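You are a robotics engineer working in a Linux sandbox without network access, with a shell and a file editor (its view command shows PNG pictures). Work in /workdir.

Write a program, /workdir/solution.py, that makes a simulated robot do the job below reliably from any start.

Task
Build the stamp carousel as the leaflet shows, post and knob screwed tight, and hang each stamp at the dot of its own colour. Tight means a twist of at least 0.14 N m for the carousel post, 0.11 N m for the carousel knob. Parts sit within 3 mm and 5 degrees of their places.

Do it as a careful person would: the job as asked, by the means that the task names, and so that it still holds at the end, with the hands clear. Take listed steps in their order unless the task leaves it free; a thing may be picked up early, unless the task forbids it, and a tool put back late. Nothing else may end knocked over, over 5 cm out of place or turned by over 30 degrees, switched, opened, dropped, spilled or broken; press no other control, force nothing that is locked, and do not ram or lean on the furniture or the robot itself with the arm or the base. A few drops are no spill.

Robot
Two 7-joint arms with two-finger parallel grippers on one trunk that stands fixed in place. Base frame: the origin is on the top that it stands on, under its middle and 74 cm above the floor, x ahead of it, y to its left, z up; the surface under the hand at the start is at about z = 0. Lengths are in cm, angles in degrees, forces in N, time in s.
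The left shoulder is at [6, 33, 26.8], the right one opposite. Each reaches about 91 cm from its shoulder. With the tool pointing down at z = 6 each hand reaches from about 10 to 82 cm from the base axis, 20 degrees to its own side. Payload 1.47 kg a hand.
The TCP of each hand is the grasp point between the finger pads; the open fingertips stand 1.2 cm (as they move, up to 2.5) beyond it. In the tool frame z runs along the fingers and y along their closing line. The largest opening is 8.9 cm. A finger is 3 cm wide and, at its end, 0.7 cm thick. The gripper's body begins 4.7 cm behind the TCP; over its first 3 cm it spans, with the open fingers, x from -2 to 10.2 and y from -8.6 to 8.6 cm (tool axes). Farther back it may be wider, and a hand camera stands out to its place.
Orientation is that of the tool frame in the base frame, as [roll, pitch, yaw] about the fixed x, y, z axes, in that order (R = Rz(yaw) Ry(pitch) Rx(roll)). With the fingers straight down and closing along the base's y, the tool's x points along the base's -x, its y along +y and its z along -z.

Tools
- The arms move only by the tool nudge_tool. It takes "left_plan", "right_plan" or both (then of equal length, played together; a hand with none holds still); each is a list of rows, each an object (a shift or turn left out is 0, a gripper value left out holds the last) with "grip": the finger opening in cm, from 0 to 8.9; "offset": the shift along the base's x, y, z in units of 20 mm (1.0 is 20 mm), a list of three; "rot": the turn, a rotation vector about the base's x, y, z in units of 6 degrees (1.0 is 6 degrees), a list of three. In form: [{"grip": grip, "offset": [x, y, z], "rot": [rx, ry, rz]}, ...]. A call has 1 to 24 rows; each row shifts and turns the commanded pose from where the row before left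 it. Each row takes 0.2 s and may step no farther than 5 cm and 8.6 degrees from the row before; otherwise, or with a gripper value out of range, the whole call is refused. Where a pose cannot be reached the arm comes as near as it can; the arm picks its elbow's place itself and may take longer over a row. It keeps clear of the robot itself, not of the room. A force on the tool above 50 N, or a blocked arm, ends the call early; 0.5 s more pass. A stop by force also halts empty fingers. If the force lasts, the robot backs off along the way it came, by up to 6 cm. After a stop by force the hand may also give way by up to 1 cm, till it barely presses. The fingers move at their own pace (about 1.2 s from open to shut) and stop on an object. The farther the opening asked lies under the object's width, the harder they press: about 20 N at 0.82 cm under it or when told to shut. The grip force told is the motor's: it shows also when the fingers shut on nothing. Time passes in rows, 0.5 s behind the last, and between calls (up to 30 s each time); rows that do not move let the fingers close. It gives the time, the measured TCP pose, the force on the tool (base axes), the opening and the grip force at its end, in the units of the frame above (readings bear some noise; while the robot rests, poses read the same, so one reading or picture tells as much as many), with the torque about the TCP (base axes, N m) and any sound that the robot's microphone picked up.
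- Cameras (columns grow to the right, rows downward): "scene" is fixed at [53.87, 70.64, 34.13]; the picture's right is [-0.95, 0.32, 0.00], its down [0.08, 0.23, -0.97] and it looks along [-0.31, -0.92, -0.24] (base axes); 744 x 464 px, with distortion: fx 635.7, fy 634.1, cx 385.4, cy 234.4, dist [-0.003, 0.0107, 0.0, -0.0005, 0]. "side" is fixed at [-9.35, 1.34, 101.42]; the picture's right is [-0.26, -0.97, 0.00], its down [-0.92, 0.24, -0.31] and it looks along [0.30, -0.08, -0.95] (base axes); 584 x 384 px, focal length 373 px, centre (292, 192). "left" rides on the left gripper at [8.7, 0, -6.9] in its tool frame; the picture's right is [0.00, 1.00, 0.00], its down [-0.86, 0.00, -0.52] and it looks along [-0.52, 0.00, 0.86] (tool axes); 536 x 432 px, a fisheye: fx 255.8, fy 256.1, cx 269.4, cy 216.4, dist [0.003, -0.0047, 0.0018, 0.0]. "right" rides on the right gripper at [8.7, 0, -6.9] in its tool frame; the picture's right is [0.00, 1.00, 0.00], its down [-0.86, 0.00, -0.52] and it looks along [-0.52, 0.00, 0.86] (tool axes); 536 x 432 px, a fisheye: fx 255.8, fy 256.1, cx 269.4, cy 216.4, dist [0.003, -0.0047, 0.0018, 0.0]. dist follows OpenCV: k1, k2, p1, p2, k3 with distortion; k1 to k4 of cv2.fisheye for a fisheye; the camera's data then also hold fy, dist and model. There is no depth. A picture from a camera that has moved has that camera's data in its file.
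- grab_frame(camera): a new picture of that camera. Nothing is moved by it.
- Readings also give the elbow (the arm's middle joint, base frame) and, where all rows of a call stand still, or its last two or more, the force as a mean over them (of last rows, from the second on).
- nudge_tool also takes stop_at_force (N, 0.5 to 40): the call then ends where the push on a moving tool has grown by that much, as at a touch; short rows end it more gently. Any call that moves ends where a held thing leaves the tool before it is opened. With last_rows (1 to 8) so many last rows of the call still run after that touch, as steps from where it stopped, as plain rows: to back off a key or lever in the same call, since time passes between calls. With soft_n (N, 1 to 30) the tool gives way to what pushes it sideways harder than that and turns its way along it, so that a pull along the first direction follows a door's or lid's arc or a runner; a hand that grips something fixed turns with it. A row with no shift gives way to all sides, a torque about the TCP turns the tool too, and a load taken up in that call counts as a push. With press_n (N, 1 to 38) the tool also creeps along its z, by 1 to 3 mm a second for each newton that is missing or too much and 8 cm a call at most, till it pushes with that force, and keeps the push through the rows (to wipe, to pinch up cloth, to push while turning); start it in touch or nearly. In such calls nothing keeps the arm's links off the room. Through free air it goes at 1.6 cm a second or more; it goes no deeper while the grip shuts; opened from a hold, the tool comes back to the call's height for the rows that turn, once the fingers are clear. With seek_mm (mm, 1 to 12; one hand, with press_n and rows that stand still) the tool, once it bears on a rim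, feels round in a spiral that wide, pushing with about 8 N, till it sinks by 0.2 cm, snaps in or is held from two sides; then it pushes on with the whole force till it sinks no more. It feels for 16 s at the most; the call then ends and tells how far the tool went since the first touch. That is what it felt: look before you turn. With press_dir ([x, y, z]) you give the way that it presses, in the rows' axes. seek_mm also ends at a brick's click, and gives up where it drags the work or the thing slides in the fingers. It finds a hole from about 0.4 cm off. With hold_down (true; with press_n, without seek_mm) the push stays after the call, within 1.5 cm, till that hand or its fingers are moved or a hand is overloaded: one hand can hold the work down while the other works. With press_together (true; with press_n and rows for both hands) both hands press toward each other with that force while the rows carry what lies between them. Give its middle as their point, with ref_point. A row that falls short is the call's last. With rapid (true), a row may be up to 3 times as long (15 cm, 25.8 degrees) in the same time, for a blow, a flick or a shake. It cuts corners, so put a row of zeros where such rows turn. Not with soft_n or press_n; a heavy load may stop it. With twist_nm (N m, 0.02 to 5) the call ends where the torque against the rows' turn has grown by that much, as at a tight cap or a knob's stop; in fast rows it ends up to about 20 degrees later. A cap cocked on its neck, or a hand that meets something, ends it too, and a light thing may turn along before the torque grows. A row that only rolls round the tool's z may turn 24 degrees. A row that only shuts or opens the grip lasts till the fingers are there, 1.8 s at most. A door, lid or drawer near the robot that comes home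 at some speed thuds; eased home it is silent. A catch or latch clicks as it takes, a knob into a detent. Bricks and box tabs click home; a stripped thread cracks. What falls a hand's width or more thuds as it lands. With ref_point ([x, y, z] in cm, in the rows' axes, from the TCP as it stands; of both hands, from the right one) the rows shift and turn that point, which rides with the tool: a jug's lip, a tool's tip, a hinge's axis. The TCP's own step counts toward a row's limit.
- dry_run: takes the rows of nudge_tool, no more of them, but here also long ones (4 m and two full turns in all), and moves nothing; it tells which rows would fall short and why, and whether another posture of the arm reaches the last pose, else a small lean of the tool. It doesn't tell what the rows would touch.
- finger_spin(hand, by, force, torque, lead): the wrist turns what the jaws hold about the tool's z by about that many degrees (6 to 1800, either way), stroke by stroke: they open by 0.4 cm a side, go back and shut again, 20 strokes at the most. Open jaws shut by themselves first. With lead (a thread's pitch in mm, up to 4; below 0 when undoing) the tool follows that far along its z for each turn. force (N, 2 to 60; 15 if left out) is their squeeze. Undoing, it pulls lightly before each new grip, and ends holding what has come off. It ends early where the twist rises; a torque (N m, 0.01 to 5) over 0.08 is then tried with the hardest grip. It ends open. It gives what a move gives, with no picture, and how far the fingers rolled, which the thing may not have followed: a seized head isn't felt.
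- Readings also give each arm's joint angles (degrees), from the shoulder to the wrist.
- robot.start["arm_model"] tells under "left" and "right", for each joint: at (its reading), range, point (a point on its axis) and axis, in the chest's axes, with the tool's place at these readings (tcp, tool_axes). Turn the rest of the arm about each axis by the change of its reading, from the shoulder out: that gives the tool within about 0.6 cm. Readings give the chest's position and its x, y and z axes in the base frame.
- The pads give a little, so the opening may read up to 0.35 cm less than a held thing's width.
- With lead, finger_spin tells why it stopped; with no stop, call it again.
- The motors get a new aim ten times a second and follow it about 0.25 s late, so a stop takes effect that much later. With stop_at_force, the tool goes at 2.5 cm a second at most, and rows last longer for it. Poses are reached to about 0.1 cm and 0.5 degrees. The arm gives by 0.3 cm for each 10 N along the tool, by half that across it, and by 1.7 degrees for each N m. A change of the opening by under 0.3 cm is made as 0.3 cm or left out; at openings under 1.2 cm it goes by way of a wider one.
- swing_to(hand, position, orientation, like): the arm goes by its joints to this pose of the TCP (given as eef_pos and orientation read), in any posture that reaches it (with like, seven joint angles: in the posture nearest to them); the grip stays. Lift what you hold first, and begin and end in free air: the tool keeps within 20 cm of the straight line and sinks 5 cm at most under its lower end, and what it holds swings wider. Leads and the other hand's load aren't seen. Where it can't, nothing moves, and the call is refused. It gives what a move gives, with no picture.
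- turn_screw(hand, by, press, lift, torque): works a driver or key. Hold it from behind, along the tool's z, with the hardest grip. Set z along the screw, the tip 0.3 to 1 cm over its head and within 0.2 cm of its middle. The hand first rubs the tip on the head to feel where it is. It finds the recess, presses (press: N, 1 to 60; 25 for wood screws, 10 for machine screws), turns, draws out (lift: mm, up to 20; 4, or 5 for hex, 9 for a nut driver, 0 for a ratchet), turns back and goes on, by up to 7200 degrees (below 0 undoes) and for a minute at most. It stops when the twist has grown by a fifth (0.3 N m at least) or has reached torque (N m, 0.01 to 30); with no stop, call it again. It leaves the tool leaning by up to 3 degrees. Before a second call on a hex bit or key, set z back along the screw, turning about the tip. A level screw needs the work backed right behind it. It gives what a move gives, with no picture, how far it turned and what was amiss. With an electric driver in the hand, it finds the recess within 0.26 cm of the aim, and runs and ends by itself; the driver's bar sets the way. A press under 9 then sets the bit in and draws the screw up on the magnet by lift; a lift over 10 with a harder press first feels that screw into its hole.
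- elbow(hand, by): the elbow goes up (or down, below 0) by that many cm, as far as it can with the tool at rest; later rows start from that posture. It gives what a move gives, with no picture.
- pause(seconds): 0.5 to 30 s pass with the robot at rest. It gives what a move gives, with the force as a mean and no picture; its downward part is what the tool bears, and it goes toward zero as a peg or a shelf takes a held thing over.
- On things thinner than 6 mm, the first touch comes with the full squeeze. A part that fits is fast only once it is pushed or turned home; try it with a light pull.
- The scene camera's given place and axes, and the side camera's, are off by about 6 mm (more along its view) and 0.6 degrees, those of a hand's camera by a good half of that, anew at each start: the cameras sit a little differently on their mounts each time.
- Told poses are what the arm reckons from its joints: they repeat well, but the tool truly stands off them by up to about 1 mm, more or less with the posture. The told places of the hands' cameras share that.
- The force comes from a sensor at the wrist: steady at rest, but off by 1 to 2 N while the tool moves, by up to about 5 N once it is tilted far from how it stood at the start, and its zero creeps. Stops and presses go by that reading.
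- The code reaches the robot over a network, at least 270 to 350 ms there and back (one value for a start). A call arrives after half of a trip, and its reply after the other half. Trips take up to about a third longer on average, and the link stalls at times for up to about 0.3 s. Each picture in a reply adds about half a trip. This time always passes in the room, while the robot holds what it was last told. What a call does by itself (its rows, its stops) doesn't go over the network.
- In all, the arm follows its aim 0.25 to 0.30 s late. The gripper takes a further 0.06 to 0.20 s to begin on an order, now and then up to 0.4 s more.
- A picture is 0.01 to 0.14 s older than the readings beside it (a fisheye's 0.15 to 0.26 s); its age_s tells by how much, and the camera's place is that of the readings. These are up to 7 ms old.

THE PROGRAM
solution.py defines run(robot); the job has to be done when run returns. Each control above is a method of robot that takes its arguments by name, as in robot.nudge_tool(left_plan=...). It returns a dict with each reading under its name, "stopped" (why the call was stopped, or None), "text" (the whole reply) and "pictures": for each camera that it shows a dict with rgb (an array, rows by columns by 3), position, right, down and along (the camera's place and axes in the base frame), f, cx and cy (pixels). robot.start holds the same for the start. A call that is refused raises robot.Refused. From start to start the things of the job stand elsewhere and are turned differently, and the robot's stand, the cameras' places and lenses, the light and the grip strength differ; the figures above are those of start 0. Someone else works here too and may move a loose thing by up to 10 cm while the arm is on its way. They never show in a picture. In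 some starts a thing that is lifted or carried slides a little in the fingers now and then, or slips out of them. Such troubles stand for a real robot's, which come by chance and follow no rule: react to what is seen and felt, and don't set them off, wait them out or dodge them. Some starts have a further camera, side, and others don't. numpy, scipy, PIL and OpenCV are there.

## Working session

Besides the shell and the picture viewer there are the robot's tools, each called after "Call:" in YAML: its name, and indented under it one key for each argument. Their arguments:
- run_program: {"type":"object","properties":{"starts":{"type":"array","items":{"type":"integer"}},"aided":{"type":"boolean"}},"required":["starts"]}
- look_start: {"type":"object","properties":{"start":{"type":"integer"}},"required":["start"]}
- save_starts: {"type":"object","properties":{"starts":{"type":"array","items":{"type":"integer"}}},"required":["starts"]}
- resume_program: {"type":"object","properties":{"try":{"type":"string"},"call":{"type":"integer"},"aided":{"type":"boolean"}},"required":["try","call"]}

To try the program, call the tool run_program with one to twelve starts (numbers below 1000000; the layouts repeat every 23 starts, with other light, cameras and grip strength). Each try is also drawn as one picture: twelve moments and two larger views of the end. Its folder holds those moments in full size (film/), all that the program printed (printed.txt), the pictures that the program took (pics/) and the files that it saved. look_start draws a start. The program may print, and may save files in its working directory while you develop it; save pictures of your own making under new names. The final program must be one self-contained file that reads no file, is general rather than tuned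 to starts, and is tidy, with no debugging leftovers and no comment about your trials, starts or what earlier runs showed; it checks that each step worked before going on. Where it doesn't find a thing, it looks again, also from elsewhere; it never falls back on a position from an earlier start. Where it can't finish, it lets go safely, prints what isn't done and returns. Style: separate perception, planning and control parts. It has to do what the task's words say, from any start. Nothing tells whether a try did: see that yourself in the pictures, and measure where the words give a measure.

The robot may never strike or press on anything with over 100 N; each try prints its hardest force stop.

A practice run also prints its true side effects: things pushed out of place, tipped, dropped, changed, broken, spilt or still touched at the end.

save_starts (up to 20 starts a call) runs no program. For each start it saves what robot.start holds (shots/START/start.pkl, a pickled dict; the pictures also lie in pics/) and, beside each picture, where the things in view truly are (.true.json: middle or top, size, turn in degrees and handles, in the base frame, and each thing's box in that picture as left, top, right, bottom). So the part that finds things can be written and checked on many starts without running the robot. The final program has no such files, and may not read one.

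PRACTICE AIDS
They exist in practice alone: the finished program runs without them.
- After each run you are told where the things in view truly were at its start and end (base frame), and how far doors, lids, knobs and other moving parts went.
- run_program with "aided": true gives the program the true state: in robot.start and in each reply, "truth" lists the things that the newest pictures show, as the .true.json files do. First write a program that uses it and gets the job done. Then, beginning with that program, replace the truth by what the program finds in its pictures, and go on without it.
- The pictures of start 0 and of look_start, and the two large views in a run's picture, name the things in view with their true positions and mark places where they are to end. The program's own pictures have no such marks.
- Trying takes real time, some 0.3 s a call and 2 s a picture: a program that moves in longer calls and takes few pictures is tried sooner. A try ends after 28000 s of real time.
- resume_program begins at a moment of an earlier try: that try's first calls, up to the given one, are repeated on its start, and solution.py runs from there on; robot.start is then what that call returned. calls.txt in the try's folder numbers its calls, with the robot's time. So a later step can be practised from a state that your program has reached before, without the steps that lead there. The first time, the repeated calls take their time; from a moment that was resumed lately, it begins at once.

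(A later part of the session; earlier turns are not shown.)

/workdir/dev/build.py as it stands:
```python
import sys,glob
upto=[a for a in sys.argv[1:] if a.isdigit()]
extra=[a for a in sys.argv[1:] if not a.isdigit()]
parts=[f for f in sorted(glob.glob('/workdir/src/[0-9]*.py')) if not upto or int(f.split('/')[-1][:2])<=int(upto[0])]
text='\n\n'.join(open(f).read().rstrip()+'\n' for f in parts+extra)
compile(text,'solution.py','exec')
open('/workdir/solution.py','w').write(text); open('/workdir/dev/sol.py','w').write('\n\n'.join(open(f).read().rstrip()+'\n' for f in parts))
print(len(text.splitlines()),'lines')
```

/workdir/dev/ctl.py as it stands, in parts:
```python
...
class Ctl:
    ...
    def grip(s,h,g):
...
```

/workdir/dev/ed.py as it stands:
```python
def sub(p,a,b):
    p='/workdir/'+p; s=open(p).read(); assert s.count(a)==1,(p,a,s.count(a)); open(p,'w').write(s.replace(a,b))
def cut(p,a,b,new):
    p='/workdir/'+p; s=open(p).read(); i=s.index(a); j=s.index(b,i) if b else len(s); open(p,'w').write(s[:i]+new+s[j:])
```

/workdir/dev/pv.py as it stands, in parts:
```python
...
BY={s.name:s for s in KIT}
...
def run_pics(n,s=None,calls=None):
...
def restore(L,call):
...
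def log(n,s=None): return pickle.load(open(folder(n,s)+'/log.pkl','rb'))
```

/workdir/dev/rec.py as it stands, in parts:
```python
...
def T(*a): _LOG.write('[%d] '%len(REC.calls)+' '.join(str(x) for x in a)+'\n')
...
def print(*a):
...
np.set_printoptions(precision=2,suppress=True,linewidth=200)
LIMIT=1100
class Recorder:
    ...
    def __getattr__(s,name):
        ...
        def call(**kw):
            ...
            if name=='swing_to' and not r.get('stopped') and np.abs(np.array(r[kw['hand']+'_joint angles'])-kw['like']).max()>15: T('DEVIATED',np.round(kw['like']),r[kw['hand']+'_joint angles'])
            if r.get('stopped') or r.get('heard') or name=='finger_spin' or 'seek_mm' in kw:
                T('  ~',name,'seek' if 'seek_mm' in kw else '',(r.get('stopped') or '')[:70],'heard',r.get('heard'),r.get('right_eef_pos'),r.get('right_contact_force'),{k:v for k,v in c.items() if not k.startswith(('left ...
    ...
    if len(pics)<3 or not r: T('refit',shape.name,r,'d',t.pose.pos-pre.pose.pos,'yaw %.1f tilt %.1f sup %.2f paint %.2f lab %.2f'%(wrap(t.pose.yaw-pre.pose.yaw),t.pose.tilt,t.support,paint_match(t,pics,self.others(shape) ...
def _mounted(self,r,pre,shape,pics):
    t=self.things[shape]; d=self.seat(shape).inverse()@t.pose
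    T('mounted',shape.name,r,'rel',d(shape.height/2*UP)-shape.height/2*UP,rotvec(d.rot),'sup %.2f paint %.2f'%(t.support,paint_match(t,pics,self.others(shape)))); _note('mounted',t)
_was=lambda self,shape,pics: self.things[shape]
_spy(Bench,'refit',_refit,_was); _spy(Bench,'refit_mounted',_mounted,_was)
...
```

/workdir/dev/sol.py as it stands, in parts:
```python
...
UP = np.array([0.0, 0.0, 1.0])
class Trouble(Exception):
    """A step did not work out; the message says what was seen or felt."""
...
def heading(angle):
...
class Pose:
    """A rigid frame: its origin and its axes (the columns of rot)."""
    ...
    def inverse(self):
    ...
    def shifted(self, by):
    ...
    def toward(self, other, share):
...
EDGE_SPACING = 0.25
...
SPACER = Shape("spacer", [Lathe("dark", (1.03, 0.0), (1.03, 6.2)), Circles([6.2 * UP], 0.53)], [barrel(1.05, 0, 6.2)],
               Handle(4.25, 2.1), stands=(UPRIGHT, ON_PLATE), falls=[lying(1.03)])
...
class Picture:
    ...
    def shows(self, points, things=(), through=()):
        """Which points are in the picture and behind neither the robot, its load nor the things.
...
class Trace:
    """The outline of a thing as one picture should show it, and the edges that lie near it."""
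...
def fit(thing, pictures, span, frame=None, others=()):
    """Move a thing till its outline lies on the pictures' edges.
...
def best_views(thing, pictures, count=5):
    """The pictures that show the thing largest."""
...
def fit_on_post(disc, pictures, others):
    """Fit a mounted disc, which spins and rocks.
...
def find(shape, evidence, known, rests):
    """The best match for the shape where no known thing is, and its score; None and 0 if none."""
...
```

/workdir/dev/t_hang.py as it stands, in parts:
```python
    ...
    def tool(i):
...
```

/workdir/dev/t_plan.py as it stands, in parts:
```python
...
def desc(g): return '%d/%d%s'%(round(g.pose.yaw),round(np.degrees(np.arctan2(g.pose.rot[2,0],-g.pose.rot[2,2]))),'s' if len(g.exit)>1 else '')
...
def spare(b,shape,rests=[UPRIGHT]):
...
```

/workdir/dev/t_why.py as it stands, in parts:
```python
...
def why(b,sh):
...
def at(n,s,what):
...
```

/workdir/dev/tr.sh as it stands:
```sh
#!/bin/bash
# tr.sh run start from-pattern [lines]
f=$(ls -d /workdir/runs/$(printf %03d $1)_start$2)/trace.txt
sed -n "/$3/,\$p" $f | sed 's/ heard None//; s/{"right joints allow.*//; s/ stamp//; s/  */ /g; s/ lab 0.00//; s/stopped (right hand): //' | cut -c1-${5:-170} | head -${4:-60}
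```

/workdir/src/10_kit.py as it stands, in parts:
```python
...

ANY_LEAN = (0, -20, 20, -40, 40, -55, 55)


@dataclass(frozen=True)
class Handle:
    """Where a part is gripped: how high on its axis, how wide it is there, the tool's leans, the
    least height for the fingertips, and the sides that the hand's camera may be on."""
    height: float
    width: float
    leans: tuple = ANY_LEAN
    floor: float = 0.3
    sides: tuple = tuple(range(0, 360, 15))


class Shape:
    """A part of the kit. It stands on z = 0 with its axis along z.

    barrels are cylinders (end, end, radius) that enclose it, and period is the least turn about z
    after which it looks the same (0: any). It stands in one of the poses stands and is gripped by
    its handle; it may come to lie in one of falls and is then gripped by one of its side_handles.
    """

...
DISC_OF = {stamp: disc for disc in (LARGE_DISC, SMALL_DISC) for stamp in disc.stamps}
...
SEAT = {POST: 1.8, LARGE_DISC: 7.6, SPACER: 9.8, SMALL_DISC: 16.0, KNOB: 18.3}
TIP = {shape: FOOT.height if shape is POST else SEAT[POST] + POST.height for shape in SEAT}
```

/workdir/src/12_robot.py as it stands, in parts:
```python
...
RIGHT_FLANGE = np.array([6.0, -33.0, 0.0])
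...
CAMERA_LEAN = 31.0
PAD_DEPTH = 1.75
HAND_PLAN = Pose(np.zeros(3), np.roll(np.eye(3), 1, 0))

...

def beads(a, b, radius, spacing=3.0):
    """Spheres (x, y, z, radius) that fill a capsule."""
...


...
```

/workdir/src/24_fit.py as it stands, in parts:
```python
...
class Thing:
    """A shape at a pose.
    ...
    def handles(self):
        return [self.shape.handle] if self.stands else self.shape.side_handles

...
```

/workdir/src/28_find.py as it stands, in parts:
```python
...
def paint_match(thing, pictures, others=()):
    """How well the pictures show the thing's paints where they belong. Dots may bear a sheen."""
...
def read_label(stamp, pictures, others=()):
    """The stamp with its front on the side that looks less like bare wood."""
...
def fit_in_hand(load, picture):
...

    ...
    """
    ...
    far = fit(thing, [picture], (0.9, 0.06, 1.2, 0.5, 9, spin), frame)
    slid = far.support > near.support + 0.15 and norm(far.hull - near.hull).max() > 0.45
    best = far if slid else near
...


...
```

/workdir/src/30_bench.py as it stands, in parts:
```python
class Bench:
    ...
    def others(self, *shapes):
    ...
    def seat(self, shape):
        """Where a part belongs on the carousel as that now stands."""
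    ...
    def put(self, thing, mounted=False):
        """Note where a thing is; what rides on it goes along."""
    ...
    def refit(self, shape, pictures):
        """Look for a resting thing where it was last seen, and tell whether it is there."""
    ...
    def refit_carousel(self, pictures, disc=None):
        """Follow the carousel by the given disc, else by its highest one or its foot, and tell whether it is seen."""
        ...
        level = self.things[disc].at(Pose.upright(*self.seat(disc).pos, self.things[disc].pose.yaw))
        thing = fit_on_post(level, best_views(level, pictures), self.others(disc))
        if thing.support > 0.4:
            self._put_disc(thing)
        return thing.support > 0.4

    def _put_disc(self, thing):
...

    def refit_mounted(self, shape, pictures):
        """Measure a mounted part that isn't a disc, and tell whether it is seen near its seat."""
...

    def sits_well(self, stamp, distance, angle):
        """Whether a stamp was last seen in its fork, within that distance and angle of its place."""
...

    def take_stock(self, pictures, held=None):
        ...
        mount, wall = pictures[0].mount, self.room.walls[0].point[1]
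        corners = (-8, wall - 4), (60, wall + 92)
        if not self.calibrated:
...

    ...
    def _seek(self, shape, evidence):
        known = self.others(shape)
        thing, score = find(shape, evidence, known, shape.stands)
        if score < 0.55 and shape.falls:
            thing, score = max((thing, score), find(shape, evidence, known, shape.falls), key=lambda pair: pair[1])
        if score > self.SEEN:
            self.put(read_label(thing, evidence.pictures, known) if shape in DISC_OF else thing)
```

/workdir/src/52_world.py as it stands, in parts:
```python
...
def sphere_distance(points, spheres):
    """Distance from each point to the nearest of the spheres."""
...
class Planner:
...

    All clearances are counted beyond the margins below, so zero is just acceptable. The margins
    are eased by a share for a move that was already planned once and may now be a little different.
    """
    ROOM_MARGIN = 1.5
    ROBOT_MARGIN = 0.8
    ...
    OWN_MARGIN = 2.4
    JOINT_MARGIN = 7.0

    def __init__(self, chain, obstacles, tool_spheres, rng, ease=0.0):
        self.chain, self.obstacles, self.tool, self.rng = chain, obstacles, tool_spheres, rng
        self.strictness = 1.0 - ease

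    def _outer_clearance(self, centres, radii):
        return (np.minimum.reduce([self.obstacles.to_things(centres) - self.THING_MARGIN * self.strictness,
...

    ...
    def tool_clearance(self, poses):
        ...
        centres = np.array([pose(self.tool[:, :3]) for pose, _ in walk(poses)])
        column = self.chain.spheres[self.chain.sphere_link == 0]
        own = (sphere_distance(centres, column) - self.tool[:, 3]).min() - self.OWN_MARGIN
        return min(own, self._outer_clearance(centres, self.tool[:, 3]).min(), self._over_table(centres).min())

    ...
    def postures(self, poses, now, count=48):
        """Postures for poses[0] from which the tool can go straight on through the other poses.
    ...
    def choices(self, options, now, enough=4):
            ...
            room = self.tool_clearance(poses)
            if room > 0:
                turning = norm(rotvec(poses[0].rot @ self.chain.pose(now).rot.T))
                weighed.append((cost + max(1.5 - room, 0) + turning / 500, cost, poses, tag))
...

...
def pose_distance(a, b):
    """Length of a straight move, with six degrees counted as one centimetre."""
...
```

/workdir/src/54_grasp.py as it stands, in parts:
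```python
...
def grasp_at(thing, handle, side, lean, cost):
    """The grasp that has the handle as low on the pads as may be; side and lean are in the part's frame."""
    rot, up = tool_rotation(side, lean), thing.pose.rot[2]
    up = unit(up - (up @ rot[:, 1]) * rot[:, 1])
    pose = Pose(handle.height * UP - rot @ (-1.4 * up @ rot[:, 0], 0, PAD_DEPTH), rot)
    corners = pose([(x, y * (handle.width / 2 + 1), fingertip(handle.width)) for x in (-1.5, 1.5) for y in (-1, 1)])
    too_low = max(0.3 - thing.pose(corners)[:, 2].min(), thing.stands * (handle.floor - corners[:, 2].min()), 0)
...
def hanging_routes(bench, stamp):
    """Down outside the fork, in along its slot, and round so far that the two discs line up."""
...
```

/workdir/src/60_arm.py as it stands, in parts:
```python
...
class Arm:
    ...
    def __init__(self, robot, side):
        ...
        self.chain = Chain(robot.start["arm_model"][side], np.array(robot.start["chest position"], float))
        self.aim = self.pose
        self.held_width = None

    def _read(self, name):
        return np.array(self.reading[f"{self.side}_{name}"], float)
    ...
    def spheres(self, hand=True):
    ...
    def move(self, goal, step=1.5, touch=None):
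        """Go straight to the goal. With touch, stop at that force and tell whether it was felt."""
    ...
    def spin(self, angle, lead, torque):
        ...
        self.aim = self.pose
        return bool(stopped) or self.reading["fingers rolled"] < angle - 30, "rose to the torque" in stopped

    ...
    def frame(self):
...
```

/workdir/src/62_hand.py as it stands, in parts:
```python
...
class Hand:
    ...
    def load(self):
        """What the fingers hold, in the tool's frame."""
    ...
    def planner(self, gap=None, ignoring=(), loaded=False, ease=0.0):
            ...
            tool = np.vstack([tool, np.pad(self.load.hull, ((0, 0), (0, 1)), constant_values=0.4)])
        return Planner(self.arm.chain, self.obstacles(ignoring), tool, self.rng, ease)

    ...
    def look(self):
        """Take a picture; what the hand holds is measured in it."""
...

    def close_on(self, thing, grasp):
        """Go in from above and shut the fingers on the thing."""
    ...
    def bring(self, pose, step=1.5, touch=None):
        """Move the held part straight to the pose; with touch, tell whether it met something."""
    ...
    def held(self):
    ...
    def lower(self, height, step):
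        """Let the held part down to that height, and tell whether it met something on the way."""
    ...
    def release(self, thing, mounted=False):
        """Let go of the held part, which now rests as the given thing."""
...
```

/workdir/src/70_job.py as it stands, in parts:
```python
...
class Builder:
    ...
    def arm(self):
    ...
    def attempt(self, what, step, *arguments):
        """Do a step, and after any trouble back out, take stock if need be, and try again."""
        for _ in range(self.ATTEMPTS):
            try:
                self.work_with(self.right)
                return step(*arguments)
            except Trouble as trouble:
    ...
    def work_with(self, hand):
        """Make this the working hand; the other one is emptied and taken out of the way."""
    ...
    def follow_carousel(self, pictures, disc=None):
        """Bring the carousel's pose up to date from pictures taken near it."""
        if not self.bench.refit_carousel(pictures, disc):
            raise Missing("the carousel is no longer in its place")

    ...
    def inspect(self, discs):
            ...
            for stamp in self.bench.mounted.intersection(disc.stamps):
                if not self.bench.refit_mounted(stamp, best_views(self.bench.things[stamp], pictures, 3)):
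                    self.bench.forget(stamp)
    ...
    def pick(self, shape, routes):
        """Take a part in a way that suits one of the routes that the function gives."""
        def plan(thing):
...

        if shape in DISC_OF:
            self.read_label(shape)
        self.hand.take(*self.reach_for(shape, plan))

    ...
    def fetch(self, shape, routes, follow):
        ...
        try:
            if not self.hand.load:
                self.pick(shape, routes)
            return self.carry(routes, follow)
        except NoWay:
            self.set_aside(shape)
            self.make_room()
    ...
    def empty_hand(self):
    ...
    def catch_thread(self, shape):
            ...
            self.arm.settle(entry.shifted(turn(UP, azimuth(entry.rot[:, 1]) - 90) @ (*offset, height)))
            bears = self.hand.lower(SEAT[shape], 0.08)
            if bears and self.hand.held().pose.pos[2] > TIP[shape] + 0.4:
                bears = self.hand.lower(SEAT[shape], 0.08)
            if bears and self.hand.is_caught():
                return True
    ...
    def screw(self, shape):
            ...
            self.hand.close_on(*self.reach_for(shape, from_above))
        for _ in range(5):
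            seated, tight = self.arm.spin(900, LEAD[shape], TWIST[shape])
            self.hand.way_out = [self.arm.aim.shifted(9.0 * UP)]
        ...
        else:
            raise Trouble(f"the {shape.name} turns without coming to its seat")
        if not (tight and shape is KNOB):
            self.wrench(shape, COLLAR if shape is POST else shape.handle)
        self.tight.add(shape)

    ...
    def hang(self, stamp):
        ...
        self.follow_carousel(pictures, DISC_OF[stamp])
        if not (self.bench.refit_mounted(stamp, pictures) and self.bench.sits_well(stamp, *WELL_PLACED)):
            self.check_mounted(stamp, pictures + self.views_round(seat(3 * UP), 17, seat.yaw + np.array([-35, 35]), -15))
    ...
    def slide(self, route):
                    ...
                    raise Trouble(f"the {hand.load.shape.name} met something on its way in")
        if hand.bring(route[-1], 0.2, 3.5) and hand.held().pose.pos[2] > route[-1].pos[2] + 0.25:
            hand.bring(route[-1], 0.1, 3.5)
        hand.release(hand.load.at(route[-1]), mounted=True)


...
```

```bash
cd /workdir && cat > dev/e.py <<'E'
from ed import *
# keep-out
sub('src/12_robot.py','''def beads(''','''def keep_out():
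    """Spheres round the arms' pedestals into which the robot lets neither hand."""
    return np.vstack([beads(foot + a, foot + b, 7.25, 2.0) for foot in (RIGHT_FLANGE, RIGHT_FLANGE * (1, -1, 1))
                      for a, b in (((0, 0, 1), (0, 0, 19)), ((1.45, 0, 1), (1.45, 0, 8)))])


def beads(''')
sub('src/52_world.py','''        column = self.chain.spheres[self.chain.sphere_link == 0]
        own = (sphere_distance(centres, column) - self.tool[:, 3]).min() - self.OWN_MARGIN
''','''        own = (sphere_distance(centres, self.KEEP_OUT) - self.tool[:, 3]).min()
''')
sub('src/52_world.py','''    JOINT_MARGIN = 7.0

    def __init__(self, chain, obstacles, tool_spheres, rng, ease=0.0):
        self.chain, self.obstacles, self.tool, self.rng = chain, obstacles, tool_spheres, rng
        self.strictness = 1.0 - ease
''','''    JOINT_MARGIN = 7.0
    KEEP_OUT = keep_out()

    def __init__(self, chain, obstacles, tool_spheres, rng, ease, shunned):
        self.chain, self.obstacles, self.tool, self.rng = chain, obstacles, tool_spheres, rng
        self.strictness, self.shunned = 1.0 - ease, shunned
''')
sub('src/52_world.py','''may now be a little different.
''','''may now be a little different.
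    Poses near the shunned ones, where the hand has failed before, are not offered again.
''')
sub('src/52_world.py','''            if room > 0:
                turning''','''            if room > 0 and all(pose_distance(pose, bad) > 3.0 for pose in poses for bad in self.shunned):
                turning''')
# tip grasps
cut('src/10_kit.py','@dataclass(frozen=True)\nclass Handle','class Shape:','''@dataclass(frozen=True)
class Handle:
    """Where a part is gripped: how high on its axis, how wide it is there, the tool's leans, the
    least height for the fingertips, the sides that the hand's camera may be on, and where on the
    pads it sits (how far toward their lower edge, and how far beyond the TCP)."""
    height: float
    width: float
    leans: tuple = ANY_LEAN
    floor: float = 0.3
    sides: tuple = tuple(range(0, 360, 15))
    on_pads: tuple = (1.4, PAD_DEPTH)

    def by_the_tips(self):
        """The same grip with the fingers hardly reaching past the part, for where there is no room behind it."""
        return replace(self, leans=(-40, 40, -55, 55, 70), floor=min(self.floor, 0.5), on_pads=(-0.9, 2.0))


''')
sub('src/10_kit.py','ANY_LEAN = (0, -20, 20, -40, 40, -55, 55)\n','ANY_LEAN = (0, -20, 20, -40, 40, -55, 55)\nPAD_DEPTH = 1.75\n')
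sub('src/12_robot.py','PAD_DEPTH = 1.75\n','')
sub('src/54_grasp.py','''    pose = Pose(handle.height * UP - rot @ (-1.4 * up @ rot[:, 0], 0, PAD_DEPTH), rot)
''','''    edge, depth = handle.on_pads
    pose = Pose(handle.height * UP - rot @ (-edge * up @ rot[:, 0], 0, depth), rot)
''')
sub('src/54_grasp.py','''"""The grasp that has the handle as low on the pads as may be; side and lean are in the part's frame."""''','''"""The grasp by a handle, kept above its floor; side and lean are in the part's frame."""''')
sub('src/24_fit.py','''[self.shape.handle] if self.stands''','''[self.shape.handle, self.shape.handle.by_the_tips()] if self.stands''')
# shunning
sub('src/60_arm.py','''        self.held_width = None

    def _read''','''        self.held_width, self.shunned = None, []

    def _read''')
sub('src/60_arm.py','''            self.aim = self.pose
            raise Trouble(f"a move''','''            self.aim = self.pose
            self.shunned.append(goal)
            raise Trouble(f"a move''')
sub('src/62_hand.py','tool, self.rng, ease)','tool, self.rng, ease, self.arm.shunned)')
sub('src/60_arm.py','''self.reading["fingers rolled"] < angle - 30''','''self.reading["fingers rolled"] < angle / 3''')
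# peek
sub('src/62_hand.py','''    def close_on(''','''    def peek(self):
        """If there is room, take a picture from a little aside, where the hand hides other things, and come back."""
        here, planner = self.arm.aim, self.planner(loaded=True, ease=0.4)
        for aside in heading(here.yaw + np.array([90, -90, 135, -135, 180, 45, -45])):
            there = here.shifted(5.5 * aside + 3.0 * UP)
            if planner.postures([here.toward(there, 0.2), there], self.arm.joints, 0):
                self.arm.move(there)
                picture = self.look()
                self.arm.move(here)
                return [picture]
        return []

    def close_on(''')
sub('src/70_job.py','''        if not self.bench.refit_carousel(pictures, disc):
''','''        refit = self.bench.refit_carousel
        if not (refit(pictures, disc) or refit(pictures + self.hand.peek(), disc)):
''')
sub('src/30_bench.py','''        if thing.support > 0.4:
            self._put_disc(thing)
        return thing.support > 0.4
''','''        in_view = np.any([picture.shows(thing.hull) for picture in pictures], 0).mean()
        seen = in_view > 0.3 and thing.support > 0.4 and paint_match(thing, pictures, self.others(disc)) > 0.45
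        if seen:
            self._put_disc(thing)
        return seen
''')
sub('src/28_find.py','''    slid = far.support > near.support + 0.15 and''','''    slid = near.support < min(far.support - 0.15, 0.62) and''')
# label only for hanging
sub('src/70_job.py','''        if shape in DISC_OF:
            self.read_label(shape)
        self.hand.take''','''        self.hand.take''')
sub('src/70_job.py','''            if not self.hand.load:
                self.pick(shape, routes)
            return self.carry''','''            if not self.hand.load:
                if shape in DISC_OF:
                    self.read_label(shape)
                self.pick(shape, routes)
            return self.carry''')
sub('src/70_job.py','''        if hand.bring(route[-1], 0.2, 3.5) and hand.held().pose.pos[2] > route[-1].pos[2] + 0.25:
            hand.bring(route[-1], 0.1, 3.5)
        hand.release(hand.load.at(route[-1]), mounted=True)
''','''        for step in (0.2, 0.1):
            if not hand.bring(route[-1], step, 3.5) or hand.held().pose.pos[2] < route[-1].pos[2] + 0.5 - step:
                return hand.release(hand.load.at(route[-1]), mounted=True)
        raise Trouble(f"the {hand.load.shape.name} does not go down into its fork")
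''')
sub('src/70_job.py','''        for _ in range(self.ATTEMPTS):
            try:
                self.work_with(self.right)
                return''','''        for number in range(self.ATTEMPTS):
            try:
                self.work_with(self.right)
                if number in (2, 4, 6):
                    self.empty_hand()
                return''')
sub('src/70_job.py','''take stock if need be, and try again."""''','''take stock if need be, and try again, at times with a new grip."""''')
sub('src/70_job.py','''            bears = self.hand.lower(SEAT[shape], 0.08)
            if bears and self.hand.held().pose.pos[2] > TIP[shape] + 0.4:
                bears = self.hand.lower(SEAT[shape], 0.08)
''','''            bears = self.hand.lower(SEAT[shape] - 0.6, 0.08)
            if bears and self.hand.held().pose.pos[2] > TIP[shape] + 0.4:
                bears = self.hand.lower(SEAT[shape] - 0.6, 0.08)
''')
sub('src/70_job.py','''        for _ in range(5):
            seated, tight''','''        for _ in range(6):
            seated, tight''')
sub('src/70_job.py','''                break
        else:
            raise Trouble(f"the {shape.name} turns without coming to its seat")
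''','''                break
''')
sub('dev/rec.py',"""            if r.get('stopped') or r.get('heard')""","""            if name=='finger_spin' and not r.get('stopped') and r['fingers rolled']<870: T('SPINTEXT',r['text'][-260:].replace('\\n',' / '))
            if r.get('stopped') or r.get('heard')""")
E
python3 dev/e.py; python3 dev/build.py dev/rec.py; cd dev; cat > t_k.py <<'E'
from t_why import *
for s,name in ((8,'white'),(10,'white'),(6,'brown')):
    b=at(24,s,name); sh=BY[name+' stamp']
    for r in (hanging_routes(b.bench,sh),spare(b,sh)):
        ch=plan(b,sh,r,b.arm.joints); print(s,name,[(desc(c[2]),round(c[0],1),(c[2].pose.inverse()(sh.handle.height*UP)).round(1)) for c in ch[:1]])
E
python3 t_k.py; python3 - <<'E'
from pv import *
R=[]
for s in (0,5,6,9):
    L=log(24,s); N=[x for x in L['notes'] if x[1]=='refit' and 'disc' in x[2] and x[3][2]>5 and L['calls'][x[0]-1][0]=='grab_frame']
    P,_=run_pics(24,s,[x[0] for x in N]); P={p.call:p for p in P}
    R+=[(P[x[0]].shows(Thing(BY[x[2]],Pose(x[3],x[4])).hull).mean().round(2),s,x[0]) for x in N]
print([tuple(map(float,r)) for r in sorted(R)[:10]])
E
```

```text
2380 lines
8 white []
8 white [('45/-40', np.float64(3.5), array([-0.6,  0. ,  2. ]))]
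10 white []
10 white [('105/-40', np.float64(4.2), array([-0.6, -0. ,  2. ]))]
6 brown []
6 brown [('-150/-40', np.float64(3.1), array([-0.6, -0. ,  2. ]))]
[(0.31, 5.0, 246.0), (0.31, 9.0, 326.0), (0.33, 5.0, 187.0), (0.33, 5.0, 206.0), (0.33, 6.0, 131.0), (0.33, 6.0, 232.0), (0.36, 0.0, 326.0), (0.36, 0.0, 383.0), (0.36, 0.0, 405.0), (0.36, 5.0, 429.0)]
```

```bash
cd /workdir/dev; python3 - <<'E'
from pv import *
R=[]
for s in (0,5,6,9):
    L=log(24,s); N=[x for x in L['notes'] if x[1]=='refit' and 'disc' in x[2] and x[3][2]>5 and L['calls'][x[0]-1][0]=='grab_frame']
    P,_=run_pics(24,s,[x[0] for x in N]); P={p.call:p for p in P}
    R+=[(len(Trace(Thing(BY[x[2]],Pose(x[3],x[4])),P[x[0]],restore(L,x[0]).bench.others(BY[x[2]]),3).points),s,x[0]) for x in N]
print(sorted(R)[:10])
E
```

```text
[(50, 6, 382), (52, 0, 732), (53, 5, 429), (79, 5, 473), (121, 6, 392), (127, 5, 481), (131, 0, 740), (133, 0, 828), (135, 0, 835), (138, 6, 268)]
```

```bash
cd /workdir && cat > dev/e.py <<'E'
from ed import *
cut('src/30_bench.py','        thing = fit_on_post(level','        if seen:\n            self._put_disc','''        others = self.others(disc)
        thing = fit_on_post(level, best_views(level, pictures), others)
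        outline = sum(len(Trace(thing, picture, others, 1).points) for picture in pictures) * EDGE_SPACING
        seen = outline > 25 and thing.support > 0.4 and paint_match(thing, pictures, others) > 0.45
''')
sub('src/30_bench.py','''(60, wall + 92)''','''(70, wall + 92)''')
sub('src/30_bench.py','''        known = self.others(shape)
        thing, score = find(shape, evidence, known, shape.stands)
''','''        known = self.others(shape)
        if DISC_OF.get(shape) in self.mounted and self.refit_mounted(shape, evidence.pictures, self.SEEN):
            return
        thing, score = find(shape, evidence, known, shape.stands)
''')
cut('src/30_bench.py','    def refit_mounted','    def sits_well','''    def refit_mounted(self, shape, pictures, needed=0.7 * SEEN):
        """Measure a part that isn't a disc on the carousel, and tell whether it is seen near its seat."""
        span = (0.7, 0.4, 0.05, 2, 2, 16) if shape in DISC_OF else (0.2, 0.2, 0.8, 0, 0, 0)
        thing, others = Thing(shape, self.seat(shape), label=1.0), self.others(shape)
        views = best_views(thing, pictures, 3)
        thing = fit(thing, views, span, thing.pose @ Pose(shape.handle.height * UP), others)
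        seen = thing.support * paint_match(thing, views, others) > needed if views else False
        if seen:
            self.put(thing, mounted=True)
        return seen

''')
sub('src/70_job.py','refit_mounted(stamp, best_views(self.bench.things[stamp], pictures, 3))','refit_mounted(stamp, pictures)')
sub('dev/rec.py','''def _mounted(self,r,pre,shape,pics):
''','''def _mounted(self,r,pre,shape,pics,*a):
    if shape not in self.things: return
''')
sub('dev/rec.py',"_was=lambda self,shape,pics: self.things[shape]","_was=lambda self,shape,*a: self.things.get(shape)")
sub('dev/rec.py',"LIMIT=1100","LIMIT=1500")
E
python3 dev/e.py; python3 dev/build.py dev/rec.py
```

```text
2385 lines
```

Call:
run_program:
  starts: [6,8,10,12,16]
  aided: true

```text
start 6: the program ran to its end; ended at 1337 s after 537 calls; force stops 0; side effects: none; picture: runs/029_start6/film.png
truly, at the start (base frame, cm): carousel foot middle [25.7, -4.2, 1.4], turned -70.0 degrees; spacer tube middle [38.3, 1.0, 3.1], turned -80.0 degrees; large fork disc middle [36.9, 16.8, 1.1], turned 3.0 degrees; black knob stamp middle [19.8, 8.0, 3.4], turned -85.0 degrees; yellow knob stamp middle [8.6, 17.7, 3.4], turned 81.0 degrees; blue knob stamp middle [24.0, -17.1, 3.4], turned 37.0 degrees; orange knob stamp middle [10.9, 6.1, 3.4], turned -47.0 degrees; white knob stamp middle [26.6, -39.6, 3.4], turned -179.0 degrees; green knob stamp middle [39.2, -11.5, 3.4], turned -100.0 degrees; purple knob stamp middle [8.6, -13.1, 3.4], turned -140.0 degrees; red knob stamp middle [16.5, 22.8, 3.4], turned 92.0 degrees; small fork disc middle [43.1, -24.2, 1.1], turned -36.0 degrees; pink knob stamp middle [27.7, -25.3, 3.1], turned -120.0 degrees; teal knob stamp middle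 [25.4, 7.4, 3.1], turned -88.0 degrees; brown knob stamp middle [13.7, -27.8, 3.1], turned -85.0 degrees; grey knob stamp middle [16.4, 17.1, 3.1], turned -113.0 degrees
truly, at the end (base frame, cm): carousel foot middle [26.2, -4.3, 1.4], turned -84.0 degrees; spacer tube middle [26.3, -4.3, 12.9], turned -111.0 degrees; large fork disc middle [26.2, -4.3, 8.7], turned 27.0 degrees; black knob stamp middle [29.3, -10.2, 6.7], turned 25.0 degrees; yellow knob stamp middle [32.4, -6.3, 6.7], turned 71.0 degrees; blue knob stamp middle [32.1, -1.3, 6.7], turned 116.0 degrees; orange knob stamp middle [28.2, 1.8, 6.7], turned 163.0 degrees; white knob stamp middle [23.2, 1.6, 6.7], turned -153.0 degrees; green knob stamp middle [20.1, -2.4, 6.7], turned -108.0 degrees; purple knob stamp middle [20.5, -7.3, 6.7], turned -62.0 degrees; red knob stamp middle [24.2, -10.6, 6.7], turned -17.0 degrees; small fork disc middle [26.2, -4.3, 17.1], turned 40.0 degrees; pink knob stamp middle [29.1, -7.7, 15.4], turned 40.0 degrees; teal knob stamp middle [29.7, -1.3, 15.4], turned 129.0 degrees; brown knob stamp middle [23.4, -0.8, 15.4], turned -140.0 degrees; grey knob stamp middle [22.8, -7.2, 15.4], turned -51.0 degrees
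Trying to hang the brown stamp: the brown stamp is stuck.
Trying to hang the brown stamp: a move ended early: stopped in row 1 (right hand): the arm was blocked (arm near the robot's body); the commanded pose is now the measured one.
The carousel is built and all stamps hang.
cpu 99 s, calls 537

start 8: the program ran to its end; ended at 1409 s after 578 calls; force stops 0; side effects: none; picture: runs/029_start8/film.png
truly, at the start (base frame, cm): carousel foot middle [33.4, -11.1, 1.4], turned -86.0 degrees; spacer tube middle [42.4, -8.1, 3.1], turned -37.0 degrees; large fork disc middle [40.9, 6.3, 1.1], turned -87.0 degrees; black knob stamp middle [22.2, 10.3, 3.4], turned -89.0 degrees; yellow knob stamp middle [18.8, 16.9, 3.4], turned -25.0 degrees; blue knob stamp middle [21.4, -15.1, 3.4], turned 145.0 degrees; orange knob stamp middle [16.8, -1.6, 3.4], turned -27.0 degrees; white knob stamp middle [14.3, -39.9, 3.4], turned 38.0 degrees; green knob stamp middle [27.5, -31.8, 3.4], turned -60.0 degrees; purple knob stamp middle [28.2, -24.0, 3.4], turned 170.0 degrees; red knob stamp middle [27.8, 13.4, 3.4], turned 169.0 degrees; small fork disc middle [42.4, -28.6, 1.1], turned -127.0 degrees; pink knob stamp middle [13.8, -24.0, 3.1], turned 51.0 degrees; teal knob stamp middle [23.7, 0.9, 3.1], turned -79.0 degrees; brown knob stamp middle [20.3, -41.5, 3.1], turned -90.0 degrees; grey knob stamp middle [10.7, 3.7, 3.1], turned 137.0 degrees
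truly, at the end (base frame, cm): carousel foot middle [33.4, -11.2, 1.4], turned -89.0 degrees; spacer tube middle [33.4, -11.2, 12.9], turned -16.0 degrees; large fork disc middle [33.3, -11.2, 8.7], turned -102.0 degrees; black knob stamp middle [26.8, -9.8, 6.7], turned -101.0 degrees; yellow knob stamp middle [27.9, -14.7, 6.7], turned -57.0 degrees; blue knob stamp middle [31.9, -17.6, 6.7], turned -11.0 degrees; orange knob stamp middle [36.9, -16.7, 6.7], turned 32.0 degrees; white knob stamp middle [39.6, -12.5, 6.7], turned 78.0 degrees; green knob stamp middle [38.6, -7.6, 6.7], turned 123.0 degrees; purple knob stamp middle [34.5, -4.8, 6.7], turned 168.0 degrees; red knob stamp middle [29.8, -5.7, 6.7], turned -146.0 degrees; small fork disc middle [33.4, -11.2, 17.1], turned -101.0 degrees; pink knob stamp middle [29.0, -10.3, 15.4], turned -99.0 degrees; teal knob stamp middle [32.6, -15.6, 15.4], turned -9.0 degrees; brown knob stamp middle [37.8, -12.0, 15.4], turned 79.0 degrees; grey knob stamp middle [34.2, -6.7, 15.4], turned 170.0 degrees
Trying to hang the white stamp: the arm has no free way there.
Trying to hang the pink stamp: the arm has no free way there.
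The carousel is built and all stamps hang.
cpu 96 s, calls 578

start 10: the program ran to its end; ended at 1531 s after 670 calls; force stops 1, the hardest at 50 N; side effects: none; picture: runs/029_start10/film.png
truly, at the start (base frame, cm): carousel foot middle [27.6, -4.4, 1.4], turned 176.0 degrees; spacer tube middle [39.4, -8.9, 3.1], turned -141.0 degrees; large fork disc middle [38.2, 16.4, 1.1], turned -82.0 degrees; black knob stamp middle [24.8, 14.2, 3.4], turned -162.0 degrees; yellow knob stamp middle [13.8, 15.1, 3.4], turned 14.0 degrees; blue knob stamp middle [32.4, -15.6, 3.4], turned -136.0 degrees; orange knob stamp middle [10.8, -5.9, 3.4], turned -99.0 degrees; white knob stamp middle [5.8, -23.4, 3.4], turned 48.0 degrees; green knob stamp middle [30.4, -21.9, 3.4], turned 105.0 degrees; purple knob stamp middle [24.9, -26.0, 3.4], turned -16.0 degrees; red knob stamp middle [22.8, 23.6, 3.4], turned 130.0 degrees; small fork disc middle [43.6, -23.5, 1.1], turned 95.0 degrees; pink knob stamp middle [16.8, -11.8, 3.1], turned -47.0 degrees; teal knob stamp middle [19.4, 5.7, 3.1], turned -78.0 degrees; brown knob stamp middle [18.9, -34.4, 3.1], turned 162.0 degrees; grey knob stamp middle [9.6, 2.7, 3.1], turned 124.0 degrees
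truly, at the end (base frame, cm): carousel foot middle [27.7, -4.4, 1.4], turned 169.0 degrees; spacer tube middle [27.7, -4.4, 12.9], turned -164.0 degrees; large fork disc middle [27.7, -4.4, 8.7], turned -14.0 degrees; black knob stamp middle [26.0, -10.6, 6.7], turned -15.0 degrees; yellow knob stamp middle [31.0, -9.9, 6.7], turned 29.0 degrees; blue knob stamp middle [34.1, -5.9, 6.7], turned 72.0 degrees; orange knob stamp middle [33.4, -0.9, 6.7], turned 120.0 degrees; white knob stamp middle [29.3, 2.0, 6.7], turned 166.0 degrees; green knob stamp middle [24.4, 1.3, 6.7], turned -149.0 degrees; purple knob stamp middle [21.4, -2.7, 6.7], turned -105.0 degrees; red knob stamp middle [22.1, -7.7, 6.7], turned -60.0 degrees; small fork disc middle [27.7, -4.4, 17.1], turned -13.0 degrees; pink knob stamp middle [26.7, -8.9, 15.4], turned -13.0 degrees; teal knob stamp middle [32.2, -5.4, 15.4], turned 77.0 degrees; brown knob stamp middle [28.7, 0.2, 15.4], turned 167.0 degrees; grey knob stamp middle [23.4, -3.4, 15.4], turned -103.0 degrees
Trying to hang the white stamp: the arm has no free way there.
Trying to hang the black stamp: the black stamp hangs off its place.
Trying to hang the orange stamp: the part slipped out of the fingers.
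Trying to put the spacer on: a move ended early: stopped in row 2 (right hand): the force on the tool passed its limit at 50 N (the readings are from after the stop); the commanded pose is now the measured one.
Trying to hang the grey stamp: the grey stamp hangs off its place.
The carousel is built and all stamps hang.
cpu 93 s, calls 670

start 12: the program ran to its end; ended at 1228 s after 485 calls; force stops 0; side effects: none; picture: runs/029_start12/film.png
truly, at the start (base frame, cm): carousel foot middle [32.0, -16.2, 1.4], turned -97.0 degrees; spacer tube middle [14.4, -26.0, 3.1], turned -174.0 degrees; large fork disc middle [42.8, 0.8, 1.1], turned -100.0 degrees; black knob stamp middle [29.5, 6.7, 3.4], turned -83.0 degrees; yellow knob stamp middle [8.1, 8.8, 3.4], turned 137.0 degrees; blue knob stamp middle [34.4, -32.7, 3.4], turned -164.0 degrees; orange knob stamp middle [22.4, 2.5, 3.4], turned -58.0 degrees; white knob stamp middle [7.6, -42.5, 3.4], turned 144.0 degrees; green knob stamp middle [19.1, -39.9, 3.4], turned -79.0 degrees; purple knob stamp middle [13.6, -12.0, 3.4], turned -97.0 degrees; red knob stamp middle [20.8, 14.3, 3.4], turned 132.0 degrees; small fork disc middle [38.5, -45.8, 1.1], turned 35.0 degrees; pink knob stamp middle [19.2, -32.3, 3.1], turned -123.0 degrees; teal knob stamp middle [21.7, -15.9, 3.1], turned 161.0 degrees; brown knob stamp middle [13.7, -46.0, 3.1], turned 79.0 degrees; grey knob stamp middle [10.8, -1.6, 3.1], turned 176.0 degrees
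truly, at the end (base frame, cm): carousel foot middle [31.9, -16.5, 1.4], turned -104.0 degrees; spacer tube middle [14.4, -26.0, 3.1], turned -174.0 degrees; large fork disc middle [31.8, -16.5, 8.7], turned -123.0 degrees; black knob stamp middle [26.3, -12.9, 6.7], turned -123.0 degrees; yellow knob stamp middle [25.4, -17.9, 6.7], turned -79.0 degrees; blue knob stamp middle [28.3, -21.9, 6.7], turned -33.0 degrees; orange knob stamp middle [33.2, -22.9, 6.7], turned 13.0 degrees; white knob stamp middle [7.6, -42.5, 3.4], turned 144.0 degrees; green knob stamp middle [38.1, -15.2, 6.7], turned 102.0 degrees; purple knob stamp middle [35.4, -11.0, 6.7], turned 146.0 degrees; red knob stamp middle [30.4, -10.0, 6.7], turned -167.0 degrees; small fork disc middle [38.5, -45.8, 1.1], turned 35.0 degrees; pink knob stamp middle [19.2, -32.3, 3.1], turned -123.0 degrees; teal knob stamp middle [18.0, -3.8, 3.1], turned -180.0 degrees; brown knob stamp middle [13.7, -46.0, 3.1], turned 79.0 degrees; grey knob stamp middle [10.8, -1.6, 3.1], turned 176.0 degrees
Trying to hang the purple stamp: the arm has no free way there.
Trying to hang the purple stamp: the part slipped out of the fingers.
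Trying to hang the white stamp: the white stamp can't be moved to a free spot.
Trying to hang the green stamp: the arm has no free way there.
Stopping: not all stamps would go to their places.
Not done: spacer not in place, small disc not in place, knob not in place, white stamp not in place, teal stamp not in place, brown stamp not in place, grey stamp not in place, pink stamp not in place, knob not tight.
cpu 340 s, calls 485

start 16: the program ran to its end; ended at 1013 s after 405 calls; force stops 0; side effects: none; picture: runs/029_start16/film.png
truly, at the start (base frame, cm): carousel foot middle [35.9, -25.4, 1.4], turned -96.0 degrees; spacer tube middle [41.3, -50.4, 3.1], turned -90.0 degrees; large fork disc middle [43.2, -8.0, 1.1], turned -96.0 degrees; black knob stamp middle [23.6, -18.5, 3.4], turned 71.0 degrees; yellow knob stamp middle [12.0, -5.9, 3.4], turned 134.0 degrees; blue knob stamp middle [24.9, -34.0, 3.4], turned -94.0 degrees; orange knob stamp middle [22.0, -12.5, 3.4], turned -161.0 degrees; white knob stamp middle [11.8, -58.9, 3.4], turned 121.0 degrees; green knob stamp middle [38.6, -45.2, 3.4], turned -80.0 degrees; purple knob stamp middle [25.1, -27.8, 3.4], turned -62.0 degrees; red knob stamp middle [29.7, -1.9, 3.4], turned -122.0 degrees; small fork disc middle [35.1, -59.4, 1.1], turned -6.0 degrees; pink knob stamp middle [16.4, -52.2, 3.1], turned 150.0 degrees; teal knob stamp middle [18.2, -20.0, 3.1], turned -122.0 degrees; brown knob stamp middle [10.5, -41.3, 3.1], turned 70.0 degrees; grey knob stamp middle [19.2, 1.2, 3.1], turned 124.0 degrees
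truly, at the end (base frame, cm): carousel foot middle [35.9, -25.5, 1.4], turned -97.0 degrees; spacer tube middle [41.3, -50.4, 3.1], turned -90.0 degrees; large fork disc middle [35.8, -25.5, 8.7], turned -121.0 degrees; black knob stamp middle [30.0, -22.2, 6.7], turned -120.0 degrees; yellow knob stamp middle [29.5, -27.2, 6.7], turned -76.0 degrees; blue knob stamp middle [32.4, -31.2, 6.7], turned -31.0 degrees; orange knob stamp middle [37.4, -31.9, 6.7], turned 14.0 degrees; white knob stamp middle [41.5, -29.0, 6.7], turned 59.0 degrees; green knob stamp middle [42.0, -23.9, 6.7], turned 105.0 degrees; purple knob stamp middle [39.0, -20.0, 6.7], turned 148.0 degrees; red knob stamp middle [34.2, -19.3, 6.7], turned -166.0 degrees; small fork disc middle [35.1, -59.4, 1.1], turned -6.0 degrees; pink knob stamp middle [16.4, -52.2, 3.1], turned 150.0 degrees; teal knob stamp middle [18.2, -20.0, 3.1], turned -122.0 degrees; brown knob stamp middle [10.5, -41.3, 3.1], turned 70.0 degrees; grey knob stamp middle [19.2, 1.2, 3.1], turned 124.0 degrees
Trying to hang the green stamp: the part slipped out of the fingers.
Trying to put the spacer on: the spacer can't be moved to a free spot.
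Stopping: could not put the spacer on.
Not done: spacer not in place, small disc not in place, knob not in place, teal stamp not in place, brown stamp not in place, grey stamp not in place, pink stamp not in place, knob not tight.
cpu 76 s, calls 405
```

```bash
cd /workdir; dev/tr.sh 29 10 "put the spacer" 14; echo; dev/tr.sh 29 6 "hang the brown" 18; echo;  dev/tr.sh 29 16 "hang the green" 9 260; dev/tr.sh 29 16 "put the spacer" 5; grep -h SPINTEXT runs/029*/trace.txt | cut -c1-330 | head -3; cd dev; cat > t_k.py <<'E'
from t_why import *
why(at(29,12,'green'),BY['white stamp']); why(at(29,16,'spacer'),SPACER); why(at(29,16,'spacer'),BY['brown stamp'])
E
python3 t_k.py
```

```text
[404] ===== put the spacer on cpu 72 clock 913.8
[407] refit spacer True d [-0.08 0. -0. ] yaw 0.0 tilt 0.0 sup 0.92 paint 0.99
[407] take spacer [39.37 -8.95 0. ] y0.0 t0.0 side -30 lean 0 w 2.1 exit 1
[411] ~ nudge_tool stopped in row 2 (right hand): the force on the tool passed its limit [39.36, -8.97, 7.32] [0.4, -0.7, 1.3] {'stops so far': '1, the hardest at 50 N'}
[411] PRINT Trying to put the spacer on: a move ended early: stopped in row 2 (right hand): the force on the tool passed its limit at 50 N (the readings are from after th
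[416] inhand spacer d [-0.01 0.04 1.28] [-0.16 -0.52 -0.01] sup 0.96
[416] refit large disc True d [-0.03 0.04 -0.16] yaw -0.0 tilt 0.2 sup 0.66 paint 1.01
[423] ~ nudge_tool stopped in row 13 (right hand): the force on the tool changed by as mu [27.74, -4.41, 17.14] [-0.2, -0.7, 0.6] {'stops so far': '1, the hardest at 50 N
[423] lower 0.06 xy [-0.01 -0.02] F [-0.2 -0.7 0.6]
[423] release spacer off [-0.01 -0.02 0.06] F [-0.2 -0.7 0.6]
[427] refit large disc True d [-0.04 -0.01 0.06] yaw 0.2 tilt 0.2 sup 0.71 paint 1.02
[427] mounted spacer True rel [-0.02 0.02 -0.04] [ 0. -0. 0.] sup 0.78 paint 1.08
[427] ===== put the small disc on cpu 74 clock 961.5
[432] refit small disc True d [-0.05 0.04 0. ] yaw -0.1 tilt 0.0 sup 0.66 paint 0.99

[414] ===== hang the brown cpu 71 clock 1096.5
[418] refit brown True d [-0.06 -0.09 -0. ] yaw -0.1 tilt 0.0 sup 0.70 paint 0.87 lab 0.87
[418] take brown [ 13.76 -27.88 0. ] y-175.0 t0.0 side -150 lean -40 w 2.2 exit 1
[422] ~ nudge_tool stopped in row 4 (right hand): the force on the tool changed by as muc [15.12, -26.89, 8.51] [1.9, -0.3, 1.0] {}
[422] release brown off [0. 0. 0.] F [ 1.9 -0.3 1. ]
[423] PRINT Trying to hang the brown: the brown stamp is stuck.
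[452] refit brown False d [0. 0. 0.] yaw 0.0 tilt 0.2 sup 0.70 paint 0.28 lab 0.87
[452] stock: missing [] lying [] changed [('brown', '[ 14.29 -27.46 -0. ] y-155.8 t0.0')] leaflet 51.7
[456] refit brown True d [-0.09 -0.11 0. ] yaw 1.3 tilt 0.0 sup 0.63 paint 0.77 lab 1.10
[456] take brown [ 14.2 -27.57 0. ] y-154.5 t0.0 side -165 lean -55 w 2.2 exit 1
[460] ~ nudge_tool stopped in row 1 (right hand): the arm was blocked (arm near the robot [14.83, -27.01, 7.18] [2.2, 0.0, 2.3] {'stops so far': 1}
[460] PRINT Trying to hang the brown: a move ended early: stopped in row 1 (right hand): the arm was blocked (arm near the robot's body); the commanded pose is now the me
[464] inhand brown d [ 0.01 -0.01 0.01] [ 1.3 -1.27 0.75] sup 0.53
[466] ~ nudge_tool stopped in row 19 (right hand): the force on the tool changed by as mu [30.38, -34.08, 7.27] [2.8, -1.1, 4.2] {'stops so far': 1}
[466] release brown off [0.01 0.02 0.12] F [ 2.8 -1.1 4.2]
[471] refit brown True d [0.05 0.11 0. ] yaw -0.4 tilt 0.0 sup 0.74 paint 0.89 lab 1.42
[471] take brown [ 30.05 -34.64 0. ] y-135.4 t0.0 side 180 lean 0 w 2.2 exit 1
[479] inhand brown d [0. 0.03 0.06] [-0.06 0.09 -0.15] sup 0.72

[295] ===== hang the green cpu 57 clock 798.1
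[299] refit green True d [-0.04 -0.01 0. ] yaw -0.9 tilt 0.0 sup 0.73 paint 0.99 lab 0.53
[303] refit green True d [-0.03 0.1 0. ] yaw -0.8 tilt 0.0 sup 0.73 paint 0.96 lab 0.60
[303] take green [ 38.48 -45.14 0. ] y-171.5 t0.0 side 120 lean 0 w 2.2 exit 1
[307] ~ nudge_tool stopped in row 3 (right hand): the held thing left the tool; the comma [38.5, -45.11, 10.07] [0.0, 0.3, -0.2] {}
[307] PRINT Trying to hang the green: the part slipped out of the fingers.
[336] stock: missing [] lying ['spacer'] changed [('green', '[ 38.46 -45.06 0. ] y-170.3 t0.0')] leaflet 52.0
[339] refit green True d [-0.03 0.01 0. ] yaw 0.1 tilt 0.0 sup 0.76 paint 1.08 lab 0.53
[344] refit green True d [-0. -0.02 0. ] yaw -0.4 tilt 0.0 sup 0.73 paint 1.08 lab 0.87
[402] ===== put the spacer on cpu 75 clock 1004.7
[402] work with left
[403] work with right
[404] PRINT Trying to put the spacer on: the spacer can't be moved to a free spot.
[404] PRINT Stopping: could not put the spacer on.
[85] SPINTEXT 1.6 / right_finger_force: 0.1 / right_joint angles: [8.8, -21.7, 43.2, 145.9, 18.8, 51.3, 18.6] / right_elbow: [-1.79, -30.6, 55.39] / chest position: [-0.01, 0.01, 26.81] / chest axes: [[1.0, 0.0, 0.0], [0.0, 1.0, 0.0], [0.0, 0.0, 1.0]] / fingers rolled: 740.0 / strokes: 8
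[91] SPINTEXT 64 / right_finger_force: 0.0 / right_joint angles: [1.2, -30.0, 31.2, 154.4, 18.3, 53.6, 93.1] / right_elbow: [-4.79, -30.51, 54.4] / chest position: [-0.01, -0.02, 26.81] / chest axes: [[1.0, 0.0, 0.0], [0.0, 1.0, 0.0], [0.0, 0.0, 1.0]] / fingers rolled: 745.0 / strokes: 9
[77] SPINTEXT 1.63 / right_finger_force: 0.1 / right_joint angles: [-6.7, -28.5, 21.0, 155.2, 13.3, 52.1, 76.2] / right_elbow: [-3.41, -30.02, 54.9] / chest position: [-0.0, 0.02, 26.8] / chest axes: [[1.0, 0.0, 0.0], [0.0, 1.0, 0.0], [0.0, 0.0, 1.0]] / fingers rolled: 627.0 / strokes: 7
white stamp [  7.6  -42.46   0.  ] wall 14 exits 14 [1, 3] near [('green', 12), ('brown', 7), ('pink ', 15)] clutter 5.5
    right best tool -0.75 n 0 0 []
    left best tool -0.75 n 0 0 []
spacer [ 62.48 -69.56   1.03] wall -1 exits 1 [1] near [] clutter 23.9
    right best tool -8.52 n 0 0 []
    left best tool -8.52 n 0 0 []
brown stamp [ 10.29 -41.32   0.  ] wall 25 exits 19 [1, 3] near [('pink ', 12), ('knob', 12)] clutter 3.7
    right best tool -0.22 n 0 0 []
    left best tool -0.22 n 0 0 []
```

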